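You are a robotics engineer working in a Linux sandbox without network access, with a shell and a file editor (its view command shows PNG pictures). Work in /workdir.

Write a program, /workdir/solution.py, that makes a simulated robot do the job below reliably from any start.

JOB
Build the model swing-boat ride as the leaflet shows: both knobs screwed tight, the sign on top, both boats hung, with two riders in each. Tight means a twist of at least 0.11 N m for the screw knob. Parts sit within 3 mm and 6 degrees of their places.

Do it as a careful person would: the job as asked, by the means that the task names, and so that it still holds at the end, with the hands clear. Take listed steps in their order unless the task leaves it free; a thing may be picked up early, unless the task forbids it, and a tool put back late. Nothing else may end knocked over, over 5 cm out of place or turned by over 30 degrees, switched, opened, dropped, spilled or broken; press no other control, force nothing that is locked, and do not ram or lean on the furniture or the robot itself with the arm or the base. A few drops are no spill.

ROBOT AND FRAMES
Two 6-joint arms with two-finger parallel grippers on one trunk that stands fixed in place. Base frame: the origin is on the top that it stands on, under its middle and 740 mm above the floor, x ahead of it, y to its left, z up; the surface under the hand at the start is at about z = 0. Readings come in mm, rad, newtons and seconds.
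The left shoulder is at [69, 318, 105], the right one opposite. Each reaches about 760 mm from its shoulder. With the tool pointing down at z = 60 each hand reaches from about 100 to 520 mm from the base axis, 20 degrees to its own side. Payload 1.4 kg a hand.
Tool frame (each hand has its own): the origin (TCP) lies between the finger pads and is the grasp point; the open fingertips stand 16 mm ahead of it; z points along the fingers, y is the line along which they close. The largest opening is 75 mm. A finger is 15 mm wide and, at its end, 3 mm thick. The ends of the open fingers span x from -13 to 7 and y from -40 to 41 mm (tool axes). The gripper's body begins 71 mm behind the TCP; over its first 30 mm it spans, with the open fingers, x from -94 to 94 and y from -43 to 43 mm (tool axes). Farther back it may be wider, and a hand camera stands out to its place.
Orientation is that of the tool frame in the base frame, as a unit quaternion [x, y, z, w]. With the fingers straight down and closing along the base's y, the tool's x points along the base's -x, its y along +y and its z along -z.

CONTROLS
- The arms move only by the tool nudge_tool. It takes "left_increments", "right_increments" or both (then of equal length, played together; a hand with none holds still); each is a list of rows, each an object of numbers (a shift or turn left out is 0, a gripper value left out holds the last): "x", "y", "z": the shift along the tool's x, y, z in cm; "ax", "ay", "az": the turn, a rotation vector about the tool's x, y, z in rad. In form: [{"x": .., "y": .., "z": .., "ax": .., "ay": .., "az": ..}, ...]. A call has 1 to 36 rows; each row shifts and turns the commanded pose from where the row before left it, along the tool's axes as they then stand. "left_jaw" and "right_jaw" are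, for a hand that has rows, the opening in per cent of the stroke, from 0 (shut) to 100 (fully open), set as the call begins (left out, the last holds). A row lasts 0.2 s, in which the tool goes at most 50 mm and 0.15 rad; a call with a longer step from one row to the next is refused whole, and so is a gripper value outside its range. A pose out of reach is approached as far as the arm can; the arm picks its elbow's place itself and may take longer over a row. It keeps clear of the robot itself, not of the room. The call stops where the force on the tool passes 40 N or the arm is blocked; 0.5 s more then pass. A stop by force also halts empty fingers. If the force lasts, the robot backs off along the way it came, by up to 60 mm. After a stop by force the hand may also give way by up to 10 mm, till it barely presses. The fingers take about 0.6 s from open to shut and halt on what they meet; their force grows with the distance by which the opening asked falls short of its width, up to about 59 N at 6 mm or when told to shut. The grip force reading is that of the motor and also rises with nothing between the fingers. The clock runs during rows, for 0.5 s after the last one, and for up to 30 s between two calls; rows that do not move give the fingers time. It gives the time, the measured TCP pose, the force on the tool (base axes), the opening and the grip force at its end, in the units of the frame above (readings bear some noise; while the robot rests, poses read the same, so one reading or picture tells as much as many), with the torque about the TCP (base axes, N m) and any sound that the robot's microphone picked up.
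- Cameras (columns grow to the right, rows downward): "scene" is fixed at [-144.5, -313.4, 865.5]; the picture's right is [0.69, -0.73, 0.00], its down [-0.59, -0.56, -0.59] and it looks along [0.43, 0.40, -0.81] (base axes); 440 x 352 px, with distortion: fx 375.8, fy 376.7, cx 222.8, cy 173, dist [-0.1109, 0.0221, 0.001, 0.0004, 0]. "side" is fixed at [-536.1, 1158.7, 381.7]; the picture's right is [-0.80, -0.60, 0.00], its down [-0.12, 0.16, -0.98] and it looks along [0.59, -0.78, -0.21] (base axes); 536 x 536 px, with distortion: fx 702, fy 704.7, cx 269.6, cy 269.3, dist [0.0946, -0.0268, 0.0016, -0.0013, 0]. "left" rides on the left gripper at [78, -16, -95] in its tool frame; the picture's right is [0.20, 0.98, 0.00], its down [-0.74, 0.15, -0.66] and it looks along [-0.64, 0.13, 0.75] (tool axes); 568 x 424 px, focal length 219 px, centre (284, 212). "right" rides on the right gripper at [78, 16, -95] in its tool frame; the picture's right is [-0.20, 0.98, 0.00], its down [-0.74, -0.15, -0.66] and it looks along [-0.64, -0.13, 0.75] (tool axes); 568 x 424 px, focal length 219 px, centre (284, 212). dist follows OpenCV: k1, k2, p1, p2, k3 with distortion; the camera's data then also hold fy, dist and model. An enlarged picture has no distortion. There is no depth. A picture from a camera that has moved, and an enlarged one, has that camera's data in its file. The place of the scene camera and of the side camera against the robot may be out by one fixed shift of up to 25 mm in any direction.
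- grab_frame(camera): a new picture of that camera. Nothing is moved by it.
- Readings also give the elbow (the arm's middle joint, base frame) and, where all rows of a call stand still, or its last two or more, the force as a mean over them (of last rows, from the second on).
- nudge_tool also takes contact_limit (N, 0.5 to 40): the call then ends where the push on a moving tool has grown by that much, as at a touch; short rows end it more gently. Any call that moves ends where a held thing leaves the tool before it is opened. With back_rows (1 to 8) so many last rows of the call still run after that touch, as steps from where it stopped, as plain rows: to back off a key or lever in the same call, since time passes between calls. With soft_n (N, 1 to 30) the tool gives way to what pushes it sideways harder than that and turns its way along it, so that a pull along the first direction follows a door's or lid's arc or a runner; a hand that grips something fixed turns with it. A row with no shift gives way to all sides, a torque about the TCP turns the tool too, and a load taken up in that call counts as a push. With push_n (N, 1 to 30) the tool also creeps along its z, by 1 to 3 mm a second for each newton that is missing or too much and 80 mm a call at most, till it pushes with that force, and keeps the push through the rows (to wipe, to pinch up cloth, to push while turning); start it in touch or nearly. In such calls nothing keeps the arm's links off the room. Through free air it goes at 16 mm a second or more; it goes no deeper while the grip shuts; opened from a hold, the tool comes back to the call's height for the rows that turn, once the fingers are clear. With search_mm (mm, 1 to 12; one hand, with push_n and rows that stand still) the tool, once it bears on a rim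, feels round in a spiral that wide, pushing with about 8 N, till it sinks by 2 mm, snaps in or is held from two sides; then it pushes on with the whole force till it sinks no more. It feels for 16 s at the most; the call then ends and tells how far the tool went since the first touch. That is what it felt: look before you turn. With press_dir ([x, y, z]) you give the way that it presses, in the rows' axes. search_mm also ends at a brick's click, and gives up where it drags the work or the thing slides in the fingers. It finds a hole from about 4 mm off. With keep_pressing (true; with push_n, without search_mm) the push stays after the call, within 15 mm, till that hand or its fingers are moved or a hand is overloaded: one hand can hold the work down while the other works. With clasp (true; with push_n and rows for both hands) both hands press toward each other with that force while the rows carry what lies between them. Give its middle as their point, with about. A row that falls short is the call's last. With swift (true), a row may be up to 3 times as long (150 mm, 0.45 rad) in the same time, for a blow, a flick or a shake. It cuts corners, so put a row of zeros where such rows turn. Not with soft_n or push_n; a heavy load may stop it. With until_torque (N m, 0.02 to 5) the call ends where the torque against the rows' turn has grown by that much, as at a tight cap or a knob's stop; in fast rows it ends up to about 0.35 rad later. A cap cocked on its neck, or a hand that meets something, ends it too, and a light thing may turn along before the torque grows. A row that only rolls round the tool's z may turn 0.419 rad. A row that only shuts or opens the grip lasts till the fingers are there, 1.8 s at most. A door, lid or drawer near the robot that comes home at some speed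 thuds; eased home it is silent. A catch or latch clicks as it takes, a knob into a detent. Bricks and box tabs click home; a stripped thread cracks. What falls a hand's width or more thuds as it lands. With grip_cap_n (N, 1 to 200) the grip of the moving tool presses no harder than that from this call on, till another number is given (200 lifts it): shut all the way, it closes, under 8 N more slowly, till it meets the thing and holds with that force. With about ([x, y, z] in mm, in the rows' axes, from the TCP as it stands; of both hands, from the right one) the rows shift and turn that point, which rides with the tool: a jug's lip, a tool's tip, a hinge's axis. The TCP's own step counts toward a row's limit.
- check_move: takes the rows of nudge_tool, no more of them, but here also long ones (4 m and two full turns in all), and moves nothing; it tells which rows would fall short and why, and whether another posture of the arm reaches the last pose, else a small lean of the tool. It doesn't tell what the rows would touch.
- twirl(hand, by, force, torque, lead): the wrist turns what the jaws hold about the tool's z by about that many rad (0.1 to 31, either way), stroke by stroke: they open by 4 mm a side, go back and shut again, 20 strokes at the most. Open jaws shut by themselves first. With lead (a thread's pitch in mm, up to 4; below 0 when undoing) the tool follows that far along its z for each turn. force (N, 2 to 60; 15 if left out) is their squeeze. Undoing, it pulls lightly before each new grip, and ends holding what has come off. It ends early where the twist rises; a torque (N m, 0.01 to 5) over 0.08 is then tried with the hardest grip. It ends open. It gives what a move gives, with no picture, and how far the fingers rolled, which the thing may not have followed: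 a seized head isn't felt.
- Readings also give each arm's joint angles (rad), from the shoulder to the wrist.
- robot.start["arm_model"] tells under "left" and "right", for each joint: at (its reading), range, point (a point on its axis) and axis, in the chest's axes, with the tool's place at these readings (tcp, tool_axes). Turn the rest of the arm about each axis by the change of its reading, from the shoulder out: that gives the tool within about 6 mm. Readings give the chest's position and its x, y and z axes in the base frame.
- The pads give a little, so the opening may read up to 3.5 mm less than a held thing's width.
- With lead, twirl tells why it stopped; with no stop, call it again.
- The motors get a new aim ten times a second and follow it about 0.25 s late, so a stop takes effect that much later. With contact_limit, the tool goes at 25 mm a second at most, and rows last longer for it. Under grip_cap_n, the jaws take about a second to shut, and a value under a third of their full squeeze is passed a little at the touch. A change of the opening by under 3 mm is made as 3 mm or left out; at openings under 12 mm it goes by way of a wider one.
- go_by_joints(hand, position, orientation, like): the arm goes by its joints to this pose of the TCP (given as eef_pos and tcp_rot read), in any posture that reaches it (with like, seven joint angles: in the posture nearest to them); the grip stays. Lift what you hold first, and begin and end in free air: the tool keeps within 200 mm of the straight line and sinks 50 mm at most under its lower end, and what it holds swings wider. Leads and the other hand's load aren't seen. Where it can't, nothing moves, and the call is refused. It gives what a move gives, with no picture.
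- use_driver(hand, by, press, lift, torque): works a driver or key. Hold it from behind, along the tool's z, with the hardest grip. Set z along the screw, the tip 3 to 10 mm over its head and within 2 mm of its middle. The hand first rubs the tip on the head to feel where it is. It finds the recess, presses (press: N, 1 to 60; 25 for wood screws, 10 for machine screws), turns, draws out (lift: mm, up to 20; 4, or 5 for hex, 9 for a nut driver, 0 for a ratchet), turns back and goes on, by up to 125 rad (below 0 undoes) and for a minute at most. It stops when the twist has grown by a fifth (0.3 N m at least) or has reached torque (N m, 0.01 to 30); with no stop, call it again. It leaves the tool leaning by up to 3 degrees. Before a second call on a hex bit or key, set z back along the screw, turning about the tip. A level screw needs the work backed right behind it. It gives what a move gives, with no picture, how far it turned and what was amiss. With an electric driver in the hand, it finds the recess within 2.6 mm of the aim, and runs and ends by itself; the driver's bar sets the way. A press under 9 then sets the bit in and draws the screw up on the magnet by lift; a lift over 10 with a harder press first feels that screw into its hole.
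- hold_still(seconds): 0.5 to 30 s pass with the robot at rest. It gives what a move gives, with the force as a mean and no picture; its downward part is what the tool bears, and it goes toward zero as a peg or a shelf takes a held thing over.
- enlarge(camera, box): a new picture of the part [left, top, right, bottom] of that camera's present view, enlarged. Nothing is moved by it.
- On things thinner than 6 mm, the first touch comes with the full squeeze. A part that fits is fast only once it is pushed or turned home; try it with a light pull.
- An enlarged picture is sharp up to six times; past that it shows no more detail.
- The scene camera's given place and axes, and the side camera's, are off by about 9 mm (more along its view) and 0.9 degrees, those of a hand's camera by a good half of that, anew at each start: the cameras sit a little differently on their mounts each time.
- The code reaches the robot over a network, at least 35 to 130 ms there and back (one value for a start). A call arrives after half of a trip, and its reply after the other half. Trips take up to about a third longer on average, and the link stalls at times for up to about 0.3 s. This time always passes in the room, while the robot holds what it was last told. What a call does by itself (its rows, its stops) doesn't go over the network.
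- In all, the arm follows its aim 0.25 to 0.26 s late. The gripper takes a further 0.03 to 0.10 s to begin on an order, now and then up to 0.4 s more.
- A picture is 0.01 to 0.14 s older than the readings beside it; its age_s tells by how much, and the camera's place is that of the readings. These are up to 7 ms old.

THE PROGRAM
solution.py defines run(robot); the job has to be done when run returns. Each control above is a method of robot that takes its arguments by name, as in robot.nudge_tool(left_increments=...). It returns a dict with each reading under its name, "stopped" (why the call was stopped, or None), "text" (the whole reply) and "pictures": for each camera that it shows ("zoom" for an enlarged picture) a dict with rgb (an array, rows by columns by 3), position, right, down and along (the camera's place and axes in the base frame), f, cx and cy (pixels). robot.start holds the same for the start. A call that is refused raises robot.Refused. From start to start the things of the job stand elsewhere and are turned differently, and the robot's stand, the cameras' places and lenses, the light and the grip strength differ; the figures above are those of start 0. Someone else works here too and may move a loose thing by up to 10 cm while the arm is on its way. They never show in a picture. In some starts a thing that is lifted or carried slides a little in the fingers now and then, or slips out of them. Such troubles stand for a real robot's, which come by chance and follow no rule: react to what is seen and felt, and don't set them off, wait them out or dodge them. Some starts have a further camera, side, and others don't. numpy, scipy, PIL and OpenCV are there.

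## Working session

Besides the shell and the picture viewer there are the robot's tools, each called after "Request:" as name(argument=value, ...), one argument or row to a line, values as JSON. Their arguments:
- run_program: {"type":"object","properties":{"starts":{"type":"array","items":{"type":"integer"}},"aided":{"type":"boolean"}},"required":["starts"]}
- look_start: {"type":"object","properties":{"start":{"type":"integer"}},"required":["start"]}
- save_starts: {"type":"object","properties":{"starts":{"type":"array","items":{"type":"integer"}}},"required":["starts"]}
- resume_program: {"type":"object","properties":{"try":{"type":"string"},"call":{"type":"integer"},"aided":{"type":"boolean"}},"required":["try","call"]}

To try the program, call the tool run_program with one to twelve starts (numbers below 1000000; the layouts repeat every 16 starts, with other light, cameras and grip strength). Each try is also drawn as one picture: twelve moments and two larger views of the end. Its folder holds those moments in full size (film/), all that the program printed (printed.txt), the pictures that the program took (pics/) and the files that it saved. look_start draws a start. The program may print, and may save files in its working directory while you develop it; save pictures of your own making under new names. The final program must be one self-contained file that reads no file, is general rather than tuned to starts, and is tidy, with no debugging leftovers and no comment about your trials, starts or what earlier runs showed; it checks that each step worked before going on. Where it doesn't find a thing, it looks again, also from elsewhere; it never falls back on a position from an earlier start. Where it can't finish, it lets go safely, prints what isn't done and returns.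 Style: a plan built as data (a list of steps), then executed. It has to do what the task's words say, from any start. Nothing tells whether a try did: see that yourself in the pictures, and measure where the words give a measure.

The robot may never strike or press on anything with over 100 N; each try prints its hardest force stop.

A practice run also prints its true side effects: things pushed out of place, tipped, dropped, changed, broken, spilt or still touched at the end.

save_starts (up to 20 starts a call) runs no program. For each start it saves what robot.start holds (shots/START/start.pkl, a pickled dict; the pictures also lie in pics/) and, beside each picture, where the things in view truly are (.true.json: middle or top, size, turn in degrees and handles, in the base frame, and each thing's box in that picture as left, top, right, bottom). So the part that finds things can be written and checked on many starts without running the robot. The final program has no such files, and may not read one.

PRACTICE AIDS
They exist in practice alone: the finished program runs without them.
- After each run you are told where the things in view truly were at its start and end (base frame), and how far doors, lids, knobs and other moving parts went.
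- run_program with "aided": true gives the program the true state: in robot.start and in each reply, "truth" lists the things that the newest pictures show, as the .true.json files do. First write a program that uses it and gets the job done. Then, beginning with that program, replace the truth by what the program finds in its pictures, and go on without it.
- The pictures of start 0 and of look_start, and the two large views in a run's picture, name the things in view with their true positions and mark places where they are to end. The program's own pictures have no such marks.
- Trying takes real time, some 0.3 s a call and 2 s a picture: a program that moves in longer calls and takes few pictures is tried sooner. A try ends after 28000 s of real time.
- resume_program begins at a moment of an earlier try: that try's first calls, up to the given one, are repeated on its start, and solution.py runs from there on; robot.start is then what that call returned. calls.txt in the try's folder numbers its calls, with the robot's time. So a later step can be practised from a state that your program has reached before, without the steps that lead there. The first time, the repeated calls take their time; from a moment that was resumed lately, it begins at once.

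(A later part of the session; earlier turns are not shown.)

```bash
cd /workdir/dev && ls && wc -l p*.py && cat final.sh build.sh dryall.sh
```

```text
b1.py
build.sh
bundle.py
c1.py
c10.py
c2.py
c3.py
c4.py
c5.py
c6.py
c7.py
c8.py
c9.py
d1.py
d2.py
d3.py
devlib.py
devrun.py
dry.py
dryall.sh
e1.py
e2.py
e3.py
e4.py
e5.py
ed.py
f1.py
f2.py
final.sh
g.py
g1.py
h1.py
h10.py
h11.py
h12.py
h13.py
h14.py
h15.py
h16.py
h17.py
h18.py
h19.py
h2.py
h20.py
h21.py
h3.py
h4.py
h5.py
h6.py
h7.py
h8.py
h9.py
k1.py
k2.py
k3.py
kin.py
ld.py
lp.py
m1.py
map.py
meas.py
meas2.py
mont.py
off.py
p0_head.py
p1_geom.py
p2_vision.py
p3_kin.py
p4_parts.py
p5_track.py
p6_arm.py
p7_plan.py
p8_act.py
p8a_find.py
p8b_scout.py
p9_steps.py
p9a_build.py
p9b_run.py
shapes_dev.py
t1.py
t2.py
t3.py
x1.py
x10.py
x11.py
x12.py
x13.py
x14.py
x15.py
x16.py
x17.py
x18.py
x19.py
x2.py
x20.py
x21.py
x22.py
x23.py
x24.py
x25.py
x3.py
x4.py
x5.py
x6.py
x7.py
x8.py
x9.py
xj.py
xlib.py
    11 p0_head.py
   164 p1_geom.py
   139 p2_vision.py
    83 p3_kin.py
    71 p4_parts.py
   144 p5_track.py
   149 p6_arm.py
   148 p7_plan.py
   127 p8_act.py
   178 p8a_find.py
   144 p8b_scout.py
   244 p9_steps.py
   247 p9a_build.py
   204 p9b_run.py
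  2053 total
#!/bin/bash
cd /workdir/dev; cat p0_* p1_* p2_* p3_* p4_* p5_* p6_* p7_* p8_* p8a_* p8b_* p9_* p9a_* p9b_* > ../solution.py; python3 -m py_compile ../solution.py
#!/bin/bash
cd /workdir/dev; cat p0_* p1_* p2_* p3_* p4_* p5_* p6_* p7_* p8_* p8a_* p8b_* p9_* p9a_* p9b_* devlib.py devrun.py "$@" > ../solution.py; python3 -m py_compile ../solution.py
cd /workdir/dev
(OMP_NUM_THREADS=1 python3 dry.py 0 1 2 3 4 5 6 7 > /tmp/d1 2>&1 &  OMP_NUM_THREADS=1 python3 dry.py 8 9 10 11 12 13 14 15 >/tmp/d2 2>&1; wait); cat /tmp/d1 /tmp/d2 | sed 's/ | / /g' | awk '{s="";for(i=1;i<=NF;i++) if($i!~/^\*?o[0-9]/ && $i!~/^L(fra|bea|kno|sig|bas)/ && $i!~/^park/) s=s" "$i; print s}' | sed 's/\[[^]]*\]//g' | cut -c1-230
```

```bash
cd /workdir/dev && cat p0_head.py p1_geom.py p6_arm.py
```

```text
"""Builds the model swing-boat ride in the order of its leaflet."""
import collections
import contextlib
import itertools

import cv2
import numpy as np
from scipy.spatial import ConvexHull
from scipy.spatial.transform import Rotation


# ---------------------------------------------------------------- geometry

X, Y, Z = np.eye(3)


def unit(v):
    return v / np.maximum(np.linalg.norm(v, axis=-1, keepdims=True), 1e-12)


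def turn(vector):
    """Rotation matrix of a rotation vector (rad)."""
    return cv2.Rodrigues(np.asarray(vector, float))[0]


def turn_of(matrix):
    """Rotation vector (rad) of a rotation matrix."""
    return Rotation.from_matrix(matrix[:3, :3]).as_rotvec()


def pose(position=(0, 0, 0), rotation=None):
    T = np.eye(4)
    T[:3, 3] = position
    if rotation is not None:
        T[:3, :3] = rotation
    return T


def shift(x=0.0, y=0.0, z=0.0):
    return pose((x, y, z))


def spin(axis, degrees):
    return pose(rotation=turn(axis * np.radians(degrees)))


def inverse(T):
    return pose(-T[:3, :3].T @ T[:3, 3], T[:3, :3].T)


def apply(T, points):
    return np.asarray(points, float) @ T[:3, :3].T + T[:3, 3]


def small(step):
    """Pose of six numbers: a shift (mm) and a rotation vector (rad)."""
    return pose(step[:3], turn(step[3:]))


def gap(A, B):
    """Shift and rotation vector, in the common frame's axes, that take pose A to pose B."""
    return np.r_[B[:3, 3] - A[:3, 3], turn_of(B[:3, :3] @ A[:3, :3].T)]


def between(A, B, part):
    step = gap(A, B) * part
    return pose(A[:3, 3] + step[:3], turn(step[3:]) @ A[:3, :3])


def heading(T):
    return np.degrees(np.arctan2(T[1, 0], T[0, 0]))


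def lean(T):
    return np.degrees(np.arccos(np.clip(T[2, 2], -1, 1)))


class Solid:
    """A convex piece of one colour."""

    def __init__(self, points, colour):
        points = np.asarray(points, float)
        hull = ConvexHull(points)
        _, first, face = np.unique(hull.equations.round(5) + 0.0, axis=0, return_index=True, return_inverse=True)
        self.planes, self.colour = hull.equations[first], colour
        self.corners, self.triangles = points[hull.vertices], points[hull.simplices]
        self.normals = hull.equations[:, :3]
        self.middle = (self.corners.min(0) + self.corners.max(0)) / 2
        self.radius = np.linalg.norm(self.corners - self.middle, axis=1).max()
        face = face.ravel()
        self.edges = [(points[a], points[b], self.planes[face[i], :3], self.planes[face[j], :3])
                      for i, corners in enumerate(hull.simplices)
                      for k, j in enumerate(hull.neighbors[i]) if i < j and face[i] != face[j]
                      for a, b in [np.delete(corners, k)]]

    def depth(self, points):
        """How far outside (above 0) or inside (below 0) the points lie."""
        return (points @ self.planes[:, :3].T + self.planes[:, 3]).max(1)

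    def hit(self, origin, rays):
        """Distance along each unit ray to the piece, inf where it misses."""
        found = np.full(len(rays), np.inf)
        to_middle = self.middle - origin
        near = np.flatnonzero(to_middle @ to_middle - np.maximum(rays @ to_middle, 0) ** 2 < self.radius ** 2)
        if len(near):
            slope = rays[near] @ self.planes[:, :3].T
            reach = -(self.planes[:, :3] @ origin + self.planes[:, 3]) / np.where(abs(slope) < 1e-9, 1e-9, slope)
            enter = np.where(slope < -1e-9, reach, 0).max(1)
            leave = np.where(slope < -1e-9, np.inf, reach).min(1)
            found[near] = np.where(enter < leave, enter, np.inf)
        return found


def box(x, y, z, colour):
    return Solid([(a, b, c) for a in x for b in y for c in z], colour)


def slab(outline, axis, half, colour):
    """An outline (across, up), thickened along the x (0) or y (1) axis."""
    return Solid([(s, a, up) if axis == 0 else (a, s, up) for a, up in outline for s in (-half, half)], colour)


def circle(radius, count=24):
    angle = (np.arange(count) + 0.5) * 2 * np.pi / count
    return radius * (1 + (np.pi / count) ** 2 / 3) * np.c_[np.cos(angle), np.sin(angle)]


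def lathe(profile, colour, axis=2, count=24):
    """A turned piece from (radius, height) pairs, round the z (2) or x (0) axis."""
    return Solid([(a, b, h) if axis == 2 else (h, a, b) for r, h in profile for a, b in circle(r, count)], colour)


def oblong(half_x, half_y):
    return np.array([(-half_x, -half_y), (half_x, -half_y), (half_x, half_y), (-half_x, half_y)], float)


class Shape:
    """A thing's solids and the rims of its holes, with points spread along all their edges."""

    def __init__(self, solids, rims=(), spacing=1.5):
        self.solids = solids
        rows = []
        for index, solid in enumerate(solids):
            rows += [(a, b, m, n, index, False) for a, b, m, n in solid.edges]
        for index, outline, height in rims:
            loop = np.c_[outline, np.full(len(outline), height)]
            rows += [(a, b, Z, unit(np.cross(Z, b - a)), index, True) for a, b in zip(loop, np.roll(loop, -1, 0))]
        counts = [max(1, round(np.linalg.norm(row[1] - row[0]) / spacing)) for row in rows]
        start, end, first, second, owner, rim = (np.repeat(np.array(column), counts, axis=0) for column in zip(*rows))
        points = start + (end - start) * np.concatenate([(np.arange(n) + 0.5) / n for n in counts])[:, None]
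        free = np.all([solid.depth(points) > -0.2 for solid in solids], axis=0)
        self.points, self.tangents = points[free], unit(end - start)[free]
        self.first, self.second, self.owner, self.rim = first[free], second[free], owner[free], rim[free]
        self.corners = np.vstack([solid.corners for solid in solids])
        self.low, self.high = self.corners.min(0), self.corners.max(0)
        self.middle = (self.low + self.high) / 2
        self.radius = np.linalg.norm(self.corners - self.middle, axis=1).max()
        self.planes = np.vstack([solid.planes for solid in solids])
        self.firsts = np.cumsum([0] + [len(solid.planes) for solid in solids[:-1]])
        probes = np.vstack([self.corners, self.points])
        self.probes = probes[np.unique(probes // 2.5, axis=0, return_index=True)[1]]

    def distance(self, points, cap):
        """How far the nearest of the points is from the shape, up to the cap; below 0 inside."""
        near = points[np.all((points > self.low - cap) & (points < self.high + cap), axis=1)]
        if not len(near):
            return cap
        return min(cap, np.maximum.reduceat(near @ self.planes[:, :3].T + self.planes[:, 3], self.firsts, axis=1).min())


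def apart(first, A, second, B, cap):
    """Distance between two shapes at the poses A and B, up to the cap."""
    T = inverse(A) @ B
    cap = first.distance(apply(T, second.probes), cap)
    return second.distance(apply(inverse(T), first.probes), cap) if cap > 0 else cap


# ---------------------------------------------------------------- the arms

STROKE = 75.0
OFFSET_DOUBT = np.radians([2.5, 0.6, 0.7, 2.5, 1.3, 1.4])
SLACK = np.radians([0.14, 0.03, 0.0, 0.03, 0.075, 0.055])
SAG = np.radians([0, 0.2, -0.05, 0.33, 0.7, 0]) / 100
FRICTION = np.radians([0.27, 0.6, 0.5, 0.5, 0.4, 0.37])
STIFFNESS = 1000 * np.array([80, 80, 80, 12, 10, 10])
GRIPPER_MIDDLE = (-40, 0, -90)
ELBOW_LIMIT = np.radians(152)
PARKED = {"left": (80, 280, 250, 30), "right": (-60, 300, 250, 30)}
ROW_KEYS = ("x", "y", "z", "ax", "ay", "az")


class Arm:
    """An arm's readings, its last command, and where its tool truly is by the errors learnt from pictures."""

    def __init__(self, world, name, start):
        self.world, self.name = world, name
        self.kin = Kinematics(start["arm_model"][name], start["chest position"])
        self.kin.high[2] = min(self.kin.high[2], ELBOW_LIMIT)
        self.mount = Body(world, "mount", None, None, pose(self.kin.points[0]), spread(10, 6, 4, 0.4, 1.2))
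        self.offsets, self.stray = world.grow(OFFSET_DOUBT), world.grow(np.zeros(6))
        self.q, self.slack, self.band = None, np.zeros(6), FRICTION
        self.cache, self.viewed, self.held, self.grip = (None, None), np.eye(4), None, None
        self.fingers = [Body(world, "finger", finger_shape(side), self, np.eye(4), spread()) for side in SIDES]
        self.read(start)
        self.command = self.aim = self.q
        lens = start["pictures"][name]
        mounted = inverse(self.kin.forward(self.q)[0]) @ camera_pose(lens)
        self.camera = Body(world, "camera", camera_shape(), self, mounted, spread(4, 4, 9, 0.6, 0.6, 0.6))
        self.camera.gains = np.ones(3)
        self.lens = Picture(lens, self.camera)
        self.palm = Body(world, "palm", palm_shape(), self, np.eye(4), spread())
        self.parked = self.posted(*PARKED[name])

    def read(self, reply):
        T = pose(reply[self.name + "_eef_pos"], Rotation.from_quat(reply[self.name + "_tcp_rot"]).as_matrix())
        q = self.kin.solve(T)
        if q is None:
            q = np.array(reply[self.name + "_joint angles"])[JOINTS]
        if self.q is not None and abs(q - self.q).max() > 0.002:
            self.slack = np.clip(self.slack - (q - self.q), -SLACK, SLACK)
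            self.forget(0.08, min(0.9, np.exp(-4 * abs(q - self.q).max())))
        self.q, self.width = q, reply[self.name + "_gripper_width"]
        self.force = np.array(reply[self.name + "_contact_force"])
        self.grip_force = reply[self.name + "_finger_force"]
        for finger, side in zip(self.fingers, SIDES):
            finger.local = shift(y=side * self.width / 2)

    @contextlib.contextmanager
    def supposing(self, q):
        """Within this, the arm counts as standing in another posture."""
        actual, self.q = self.q, q
        try:
            yield
        finally:
            self.q = actual

    def forget(self, degrees, kept=0.0):
        """Lets the joints' passing errors fade; new ones of this size take their place."""
        world, slots = self.world, self.stray
        world.state[slots] *= kept
        world.doubt[slots, :] *= kept
        world.doubt[:, slots] *= kept
        world.doubt[slots, slots] += np.eye(6) * np.radians(degrees) ** 2 * (1 - kept ** 2)

    def error(self, q):
        """True less read joint angles, leaving out what passes."""
        return self.world.state[self.offsets] - SAG * self.kin.jacobian(q, None, GRIPPER_MIDDLE)[2]

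    def frames(self):
        key = self.q.tobytes() + self.world.state[self.mount.slots.start:self.stray.stop].tobytes() + self.mount.local.tobytes()
        if self.cache[0] != key:
            self.cache = key, self.chain(self.q, self.slack + self.world.state[self.stray])
        return self.cache[1]

    def chain(self, q, passing=0.0):
        """True tool pose, joint axes and joint points at these readings."""
        T, axes, points = self.kin.forward(q + self.error(q) + passing)
        M = self.mount.pose @ shift(*-self.kin.points[0])
        return M @ T, axes @ M[:3, :3].T, apply(M, points)

    @property
    def pose(self):
        return self.frames()[0]

    def motions(self):
        _, axes, points = self.frames()
        G = self.mount.motions()
        G[:, self.offsets] = G[:, self.stray] = np.vstack([np.cross(points, axes).T, axes.T])
        return G

    def carrier(self):
        return self

    def joints_for(self, T):
        """Readings at which the tool truly stands at T; None out of reach."""
        q = self.kin.solve(pose(self.kin.points[0]) @ inverse(self.mount.pose) @ T)
        return None if q is None else q - self.error(q)

    def joints_near(self, T):
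        """The same for a pose close by, where the errors just seen still hold."""
        there, here = self.joints_for(T), self.joints_for(self.pose)
        if there is None or here is None:
            raise Setback(f"the {self.name} arm is out of reach")
        return self.q + there - here

    def lead(self, force, point):
        """How far the command has to lead the soft joints for a point riding on the tool to push with this force."""
        return force @ self.kin.jacobian(self.q, None, apply(inverse(self.pose), point))[:3] / STIFFNESS

    def rows(self, commands):
        """Rows of nudge_tool that lead the command through these joint angles."""
        rows = []
        for q in np.clip(commands, self.kin.low + 0.012, self.kin.high - 0.012):
            A, B = self.kin.forward(self.command)[0], self.kin.forward(q)[0]
            way, self.command = gap(A, B), q
            count = int(max(np.linalg.norm(way[:3]) / 48, np.linalg.norm(way[3:]) / 0.145)) + 1
            for k in range(count):
                step = inverse(between(A, B, k / count)) @ between(A, B, (k + 1) / count)
                rows.append(dict(zip(ROW_KEYS, np.r_[step[:3, 3] / 10, turn_of(step)].tolist())))
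        return rows

    def balls(self, q):
        """Centres and radii of balls that cover the arm (first rows) and the gripper (last four)."""
        T, _, points = self.kin.forward(q)
        joints = np.vstack([points[0] * [1, 1, 0], points[1:4], apply(T, self.kin.wrist)])
        links = [np.linspace(a, b, count, endpoint=False) for a, b, count in zip(joints, joints[1:], (2, 6, 6, 2))]
        gripper = apply(T, [(-44, 0, -150), (-44, 0, -80), (-8, 0, -18), (88, 0, -112)])
        return np.vstack([*links, gripper]), np.r_[50, 50, [36] * 14, 38, 76, 64, 36]

    def berth(self, q):
        """Those balls, and two for the wrist's and the elbow's motors, as wide as the robot keeps its arms apart."""
        T, axes, points = self.kin.forward(q)
        forearm = unit(points[3] - points[2])
        motors = apply(T, self.kin.wrist) + 60 * axes[4], points[2] + 40 * forearm + 60 * np.cross(forearm, axes[1])
        return np.vstack([self.balls(q)[0], *motors]), np.r_[50, 50, [55] * 6, [66] * 8, 65, 84, 60, 40, 62, 88]

    def posted(self, azimuth, radius, height, tilt, roll=0):
        """A tool pose given round the arm's own base."""
        foot = pose(self.kin.points[0] * [1, 1, 0]) @ spin(Z, azimuth)
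        return foot @ tool_pose((radius, 0, height), 0, tilt) @ spin(Z, roll)

    def levers(self, q):
        """About how far (mm) the hand goes for a radian of each joint."""
        return np.linalg.norm(self.kin.jacobian(q)[:3], axis=0) * 0.6 + 60
```

```bash
cd /workdir/dev && cat p7_plan.py p8_act.py p4_parts.py
```

```text
# ---------------------------------------------------------------- planning

MAST = np.linspace((0, 0, 0), (-90, 15, 300), 8), 45.0


class Setback(Exception):
    """A step did not work out; the message says how."""


# A family of grips: the point of the thing that the pads close on, `bite` mm ahead of the TCP; the tool's azimuths and
# tilts; the thing's width there, the openings for letting go and for taking; the height to come from; and a merit.
Hold = collections.namedtuple("Hold", "point azimuths tilts bite width release opening hover merit", defaults=[0])
ALL_ROUND = range(0, 360, 10)
HOLDS = {
    "base": [Hold((side * 115.7, 0, 17), (90, 270), range(-20, 41, 10), 11, 18.6, 27, 29, 35) for side in SIDES],
    "frame": [Hold((0, 0, 124), (0, 180), range(-30, 51, 5), 6, 27, 40, 46, 35),
              Hold((0, 0, 124), (90, 270), range(0, 51, 5), 6, 11.6, 26, 32, 35, -1)],
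    "beam": [Hold((0, 0, 0), (0, 180), range(-35, 51, 5), 8, 18, 34, 40, 30)],
    "knob": [Hold((0, 0, 15), ALL_ROUND, range(0, 46, 5), 8, 26, 38, 46, 32)],
    "sign": [Hold((0, 0, 20), (0, 180), range(-35, 56, 5), 4, 6, 26, 30, 36)],
    "boat": [Hold((0, 0, 128), (90, 270), range(-35, 66, 5), 10, 7.6, 15.5, 28, 30)],
    "hung boat": [Hold((0, y, z), (90, 270), range(-50, 66, 5), 12, 7.6, 17, 17, 18) for y, z in ((0, 129), (-12, 122))],
    "rider": [Hold((0, 0, 14), ALL_ROUND, range(-15, 16, 5), 11, 18, 27, 38, 42)],
}


class Grip:
    """One way to hold a thing; pose is the tool's in the thing's axes."""

    def __init__(self, hold, azimuth, tilt):
        self.point, self.azimuth, self.tilt = np.array(hold.point, float), azimuth, tilt
        self.width, self.release, self.opening, self.hover = hold.width, hold.release, hold.opening, hold.hover
        self.pose = tool_pose(hold.point, azimuth, tilt) @ shift(z=-hold.bite)
        self.merit = hold.merit - abs(tilt) / 70


def grips_for(kind):
    return [Grip(hold, azimuth, tilt) for hold in HOLDS[kind] for azimuth in hold.azimuths for tilt in hold.tilts]


def between_balls(centres, radii, other_centres, other_radii):
    return (np.linalg.norm(centres[:, None] - other_centres, axis=2) - radii[:, None] - other_radii).min()


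class Space:
    """The free room round one arm, with the things standing as they do now and the other arm as it is or parked."""

    def __init__(self, arm, other, fixtures, skip, parked):
        self.arm, self.other = arm, other.berth(other.joints_for(other.parked) if parked else other.q)
        bodies = [body for body in arm.world.bodies if body.shape and body.found and body not in skip
                  and body.carrier() in (None, None if parked else other)]
        self.obstacles = [(body.shape, body.pose) for body in bodies] + fixtures
        self.middles = np.array([apply(T, shape.middle) for shape, T in self.obstacles])
        self.radii = np.array([shape.radius for shape, _ in self.obstacles])
        self.load = arm.held and arm.held not in skip and (arm.held.shape, arm.held.local)

    def hand_room(self, T, width, cap):
        arm = self.arm
        moving = [(finger.shape, shift(y=side * width / 2)) for finger, side in zip(arm.fingers, SIDES)]
        moving += [(arm.palm.shape, np.eye(4)), (arm.camera.shape, arm.camera.local)] + ([self.load] if self.load else [])
        for shape, local in moving:
            A = T @ local
            gaps = np.linalg.norm(self.middles - apply(A, shape.middle), axis=1) - self.radii - shape.radius
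            for k in np.flatnonzero(gaps < cap):
                cap = apart(*self.obstacles[k], shape, A, cap)
                if cap <= 0:
                    return cap
        return cap

    def arm_room(self, q):
        """Distance of the arm from the robot's other parts and of its links from the things."""
        centres, radii = self.arm.balls(q)
        room = min(between_balls(*self.arm.berth(q), *self.other), between_balls(centres[2:], radii[2:], *MAST),
                   between_balls(centres[-4:], radii[-4:], centres[:7], radii[:7]), 30)
        links = centres[3:-4]
        for k in np.flatnonzero(np.linalg.norm(self.middles[:, None] - links, axis=2).min(1) < self.radii + 50):
            shape, T = self.obstacles[k]
            room = min(room, shape.distance(apply(inverse(T), links), 70) - 40)
        return room

    def room(self, q, width, cap):
        if self.arm.kin.room(q) < 0.015:
            return -5.0
        cap = min(cap, self.arm_room(q))
        return cap if cap <= 0 else self.hand_room(self.arm.chain(q)[0], width, cap)

    def passable(self, a, b, width, margin):
        """Whether the straight way between two postures keeps the margin."""
        length = abs(b - a) @ self.arm.levers(a)
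        done = 0.0
        while done < length:
            room = self.room(a + (b - a) * done / length, width, margin + 20)
            if room < margin:
                return False
            done += max(5.0, 1.5 * (room - margin / 2))
        return True

    def route(self, goal, width):
        """Postures that lead from the present one to the goal; two trees grow toward each other."""
        kin = self.arm.kin
        start = np.clip(self.arm.q, kin.low + 0.02, kin.high - 0.02)
        ends = min(self.room(q, width, 25) for q in (start, goal))
        if ends <= 0:
            raise Setback(f"the {self.arm.name} arm has no room")
        random = np.random.default_rng(0)
        for margin in (min(14.0, 0.8 * ends), min(7.0, 0.6 * ends)):
            trees = [[start]], [[goal]]
            if self.passable(start, goal, width, margin):
                return [goal]
            for trial in range(250):
                own, other = trees[trial % 2], trees[1 - trial % 2]
                path = own[random.integers(len(own))]
                T = self.arm.chain(path[-1])[0]
                step = random.normal([0, 0, 60], [45, 45, 40]) * random.uniform(0.4, 1.6)
                q = self.arm.joints_for(pose(step) @ T @ spin(Y, -random.uniform(-10, 25)))
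                if q is None:
                    continue
                q = np.clip(q, kin.low + 0.06, kin.high - 0.06)
                if self.room(q, width, margin + 1) < margin or not self.passable(path[-1], q, width, margin):
                    continue
                own.append(path + [q])
                for meeting in sorted(other, key=lambda p: -self.arm.chain(p[-1])[0][2, 3])[:2]:
                    if self.passable(q, meeting[-1], width, margin):
                        whole = own[-1] + meeting[::-1]
                        return self.shortened(whole[::-1] if trial % 2 else whole, width, margin)[1:]
        raise Setback(f"the {self.arm.name} arm finds no free way")

    def shortened(self, path, width, margin):
        for skip in range(len(path) - 2, 0, -1):
            if self.passable(path[skip - 1], path[skip + 1], width, margin):
                del path[skip]
        return path

    def merit(self, poses, widths, least):
        """How good a series of tool poses is by its room, or None where one can't be taken."""
        postures = [self.arm.joints_for(T) for T in poses]
        joint_room = min(self.arm.kin.room(q) for q in postures)
        if joint_room < 0.05 * least:
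            return None
        room = 8.0
        for q, width in zip(postures, widths):
            room = self.room(q, width, room)
            if room < least:
                return None
        stretch = max(0.0, 0.9 - min(q[2] for q in postures))
        return np.log(room) + np.log(min(joint_room, 0.22)) / 2 - stretch


# ---------------------------------------------------------------- moving and looking

FULL_GRIP = 200
STANDING = spread(1, 1, 0.05, 0.02, 0.02, 1)


class Hands:
    """The robot's controls, wrapped so that every reply and picture goes into the world's state."""

    def __init__(self, robot):
        self.robot, self.world, self.shapes = robot, World(), kit_shapes()
        self.left, self.right = self.arms = [Arm(self.world, name, robot.start) for name in ("left", "right")]
        for kind, count in KIT.items():
            for _ in range(count):
                Body(self.world, kind, self.shapes[kind], None, np.eye(4), spread()).found = False
        self.elbow_room, self.surveyed = 15, False
        self.base = next(body for body in self.world.bodies if body.kind == "base")
        self.fixtures = [(Shape([box((-400, 900), (-1100, 1100), (-50, 0), "")], spacing=300), np.eye(4))]

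    def things(self, *kinds):
        return [body for body in self.world.bodies if body.found and body.kind in (kinds or self.shapes)]

    def missing(self):
        return [body for body in self.world.bodies if not body.found]

    def other(self, arm):
        return self.arms[arm is self.arms[0]]

    def space(self, arm, skip=(), parked=False):
        return Space(arm, self.other(arm), self.fixtures, skip, parked)

    def call(self, control, **arguments):
        try:
            reply = getattr(self.robot, control)(**arguments)
        except self.robot.Refused as refusal:
            for arm in self.arms:
                arm.command = arm.aim = arm.q
            raise Setback(f"a move was refused: {refusal}") from refusal
        for arm in self.arms:
            arm.read(reply)
        return reply

    def send(self, arm, commands, **options):
        """Leads the arm's command through these joint angles, a row each."""
        rows = arm.rows(commands)
        for first in range(0, len(rows), 36):
            reply = self.call("nudge_tool", **{arm.name + "_increments": rows[first:first + 36]}, **options)
            if reply["stopped"] or any("out of reach" in key for key in reply):
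                arm.command = arm.aim = arm.q
                self.elbow_room = min(self.elbow_room + 20 * ("other arm" in reply["text"]), 52)
                raise Setback(f"the {arm.name} arm stopped: {reply['stopped'] or 'out of reach'}")
        arm.aim = arm.q

    def follow(self, arm, postures, pace=30.0, free=True):
        """Goes through the postures at about `pace` mm a row; each joint's command leads by its friction."""
        commands, here, aim = [], arm.q, arm.q if free else arm.aim
        for q in postures:
            rates = [arm.kin.jacobian(p) @ (q - aim) for p in (aim, q, (aim + q) / 2)]
            far = max(max(np.linalg.norm(rate[:3]), 300 * np.linalg.norm(rate[3:])) for rate in rates)
            step = q - here
            way = np.sign(step) * (abs(step) > 0.001)
            commands += list(np.linspace(aim, q, int(far / pace) + 2)[1:] + way * arm.band)
            here = aim = q
        self.send(arm, commands)
        arm.aim, short = aim, (arm.command - way * arm.band - arm.q) * (abs(step) > 0.002)
        if free and abs(short).max() > 0.03:
            arm.command = arm.command - short
        elif free:
            arm.command = arm.command - 0.4 * short
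            arm.band = np.clip(arm.band + 0.1 * short * way * (abs(step) > 0.01), 0.3 * FRICTION, 2 * FRICTION)

    def glide(self, arm, T, pace=6.0, free=True):
        """Takes the tool straight to a pose nearby."""
        start, step = arm.pose, gap(arm.pose, T)
        count = int(max(np.linalg.norm(step[:3]) / 15, np.linalg.norm(step[3:]) / 0.1)) + 1
        self.follow(arm, [arm.joints_near(between(start, T, (k + 1) / count)) for k in range(count)], pace, free)

    def between_arms(self, arm, q):
        """The room left between the two arms if this one takes a posture."""
        other = self.other(arm)
        return between_balls(*arm.berth(q), *other.berth(other.q))

    def separate(self):
        """Where the arms stand too close together, draws one of them back the way that parts them best."""
        ways = [50 * unit(np.array(way)) for way in itertools.product((-1, 0, 1), repeat=3) if any(way)]
        for passed_over in (0, 0, 1, 2, 4, 8):
            if self.between_arms(self.left, self.left.q) > 5:
                return
            moves = [(arm, arm.joints_for(pose(way) @ arm.pose)) for arm in self.arms for way in ways]
            moves = sorted((move for move in moves if move[1] is not None), key=lambda move: -self.between_arms(*move))
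            free = ((arm, q) for arm, q in moves if self.space(arm, parked=True).passable(arm.q, q, arm.width, 2))
            for arm, q in itertools.islice(free, passed_over, passed_over + 1):
                with contextlib.suppress(Setback):
                    self.follow(arm, [q], 12)

    def travel(self, arm, T, skip=()):
        self.separate()
        goal = arm.joints_for(T)
        if arm.kin.room(goal) < 0.015:
            raise Setback(f"the {arm.name} arm can't reach there")
        route = self.space(arm, skip).route(goal, arm.width)
        before = ([arm.q] + route)[-2]
        near = 45 / max(abs(goal - before) @ arm.levers(goal), 45)
        if near < 1 or len(route) > 1:
            self.follow(arm, route[:-1] + [goal + (before - goal) * min(near, 0.9)])
        self.follow(arm, [goal], 12)

    def jaw(self, arm, opening, cap=FULL_GRIP):
        self.send(arm, [arm.command], grip_cap_n=cap, **{arm.name + "_jaw": float(np.clip(100 * opening / STROKE, 0, 100))})

    def view(self, arm):
        arm.viewed = arm.pose
        return Picture(self.robot.grab_frame(camera=arm.name)["pictures"][arm.name], arm.camera)

    def zoom(self, arm, point, radius):
        """An enlarged picture of a ball round a point."""
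        seen, size = apply(inverse(arm.camera.pose), point), arm.lens.size
        half = size / size[1] * np.clip(radius * arm.lens.f / max(seen[2], 40), size[1] / 12, 150)
        middle = np.clip(arm.lens.project(seen), half, size - half)
        frame = np.r_[middle - half, middle + half].round().astype(int).tolist()
        return Picture(self.robot.enlarge(camera=arm.name, box=frame)["pictures"]["zoom"], arm.camera)

    def study(self, pictures, extra=()):
        """Updates the world from pictures; gives how well each thing in view matched."""
        return self.world.fit(pictures, self.things() + list(extra))


# ---------------------------------------------------------------- the kit and the gripper (mm)

BASE_TOP, BOARD_TOP = 22.0, 20.0
SLOT_X, TENON_DEPTH = 100.0, 14.0
SHOULDER, STUD_TOP, PITCH, BEAM_HALF = 135.0, 156.0, 1.0, 6.0
TAB_DEPTH, HANGER_X, PIVOT = 11.0, 50.0, 107.0
DECK, SEAT_Y, SEAT_DEPTH, RIDER_RADIUS = 21.8, 29.0, 12.0, 8.8
BEAM_AXIS = BASE_TOP + SHOULDER + BEAM_HALF
SIDES = (-1, 1)


def mirrored(half_outline):
    return [(side * a, up) for side in SIDES for a, up in half_outline]


def kit_shapes():
    frame = [slab(mirrored([(56.3, 0), (52, 11.8)]), 0, 5.8, "red"),
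             slab(mirrored([(14.3, 112), (11.8, SHOULDER)]), 0, 5.8, "red"),
             box((-5.8, 5.8), (-30, 30), (-TENON_DEPTH, 0), "tenon"),
             box((-3.7, 3.7), (-26, 26), (56.3, 64), "yellow"),
             lathe([(3, SHOULDER), (3, STUD_TOP - 1), (2, STUD_TOP)], "brass", count=12)]
    frame += [slab([(s * 52, 11.8), (s * 40.5, 11.8), (s * 2.8, 112), (s * 14.3, 112)], 0, 5.8, "red") for s in SIDES]
    beam = [box((-20, 20), (-9, 9), (-BEAM_HALF, BEAM_HALF), "yellow")]
    beam += [box((s * 88.2, s * 112), (-11, 11), (-BEAM_HALF, BEAM_HALF), "yellow") for s in SIDES]
    beam += [lathe([(5, s * 20), (5, s * 88.2)], "yellow", 0) for s in SIDES]
    beam += [lathe([(7.8, s * x - 0.9), (7.8, s * x + 0.9)], "green", 0) for s in SIDES for x in (41.2, 59.2)]
    boat = [slab(mirrored([(28.2, 0), (43.9, 9), (49.1, DECK)]), 0, 14.8, "orange")]
    boat += [slab([(s * 43, DECK), (s * 49.1, DECK), (s * 51.8, 28.5)], 0, 14.8, "orange") for s in SIDES]
    boat += [slab(piece, 0, 3.8, "white") for piece in (
        [(-3, DECK), (3, DECK), (3, 48.7), (-3, 51.2)], [(3, 48.7), (-3, 51.2), (12, 71), (18.2, 69)],
        [(12, 71), (18.2, 69), (18.2, 103.5), (12, 103.5)],
        [(18.2, 103.5), (12, 103.5), (0, 117.2), (0, 135.4), (12.1, 131.4)],
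        [(-17.9, 103.5), (-11, 103.5), (0, 117.2), (0, 135.4), (-12.1, 131.4)])]
    knob = [lathe([(12.9, 6.7), (13.1, 11.4), (13.1, 20.3), (10.1, 24.8)], "blue"),
            lathe([(10.1, 24.8), (5.5, 27.4), (1, 28.4)], "yellow"), lathe([(9, 0), (9, 6.7)], "brass")]
    rider = [lathe([(8.8, 0), (8.8, 12.2)], "blue"), lathe([(8.8, 12.2), (8.8, 14.2)], "belt"),
             lathe([(8.8, 14.2), (8.8, 19.4), (3.6, 23.5)], "blue"), lathe([(4, 23.5), (7, 28), (7, 33)], "skin"),
             lathe([(7.5, 33), (7.5, 36), (4, 38.5), (1, 39)], "dark")]
    sign = [slab(mirrored([(34, 0), (34, 26), (17.9, 32.9)]) + [(0, 36)], 1, 3, "white"),
            box((-12, 12), (-3, 3), (-TAB_DEPTH, 0), "tenon")]
    return {
        "board": Shape([box((-120, 120), (-140, 140), (0, BOARD_TOP), "wood")]),
        "base": Shape([box((-125, 125), (-65, 65), (0, BASE_TOP), "lawn")],
                      [(0, oblong(6.35, 30.5) + [s * SLOT_X, 0], BASE_TOP) for s in SIDES]),
        "frame": Shape(frame),
        "beam": Shape(beam, [(0, oblong(12.6, 3.6), BEAM_HALF)]
                      + [(k + 1, circle(3.7, 16) + [s * SLOT_X, 0], BEAM_HALF) for k, s in enumerate(SIDES)]),
        "boat": Shape(boat, [(0, circle(9.5) + [0, s * SEAT_Y], DECK) for s in SIDES]),
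        "knob": Shape(knob), "rider": Shape(rider), "sign": Shape(sign),
    }


def finger_shape(side):
    """One finger, its pad at y = 0. A cut gives z, then x, inner y and outer y at its two edges."""
    cuts = [(15.8, -3.9, 0, 2, 6.1, 0, 2.7), (12, -8.4, 0, 4.4, 6.4, -0.2, 3.5), (-10.6, -28.2, 0.7, 6.1, 6.4, 0.6, 7.4),
            (-23.7, -42, 1.6, 10.1, 6.7, 1.4, 12.4), (-46.6, -77.4, 5, 14, 6.8, 2.7, 21.9), (-55, -95, 5, 28, 7, 3, 27),
            (-62, -95, 5, 28, 7, 3, 27)]
    rings = [[(x, side * y, cut[0]) for x, *ys in (cut[1:4], cut[4:]) for y in ys] for cut in cuts]
    return Shape([Solid(a + b, "finger" if a[0][2] > -40 else "steel") for a, b in zip(rings, rings[1:])], spacing=2)


def palm_shape():
    motor = Solid([(x - 44.5, y, z) for x, y in circle(33, 12) for z in (-87, -200)], "steel")
    return Shape([box((-94, 8), (-45, 45), (-90, -60), "steel"), motor,
                  box((-20, 65), (-25, 25), (-134, -112), "steel")], spacing=8)


def camera_shape():
    return Shape([box((-20, 20), (-20, 20), (-34, -1), "steel")], spacing=8)
```

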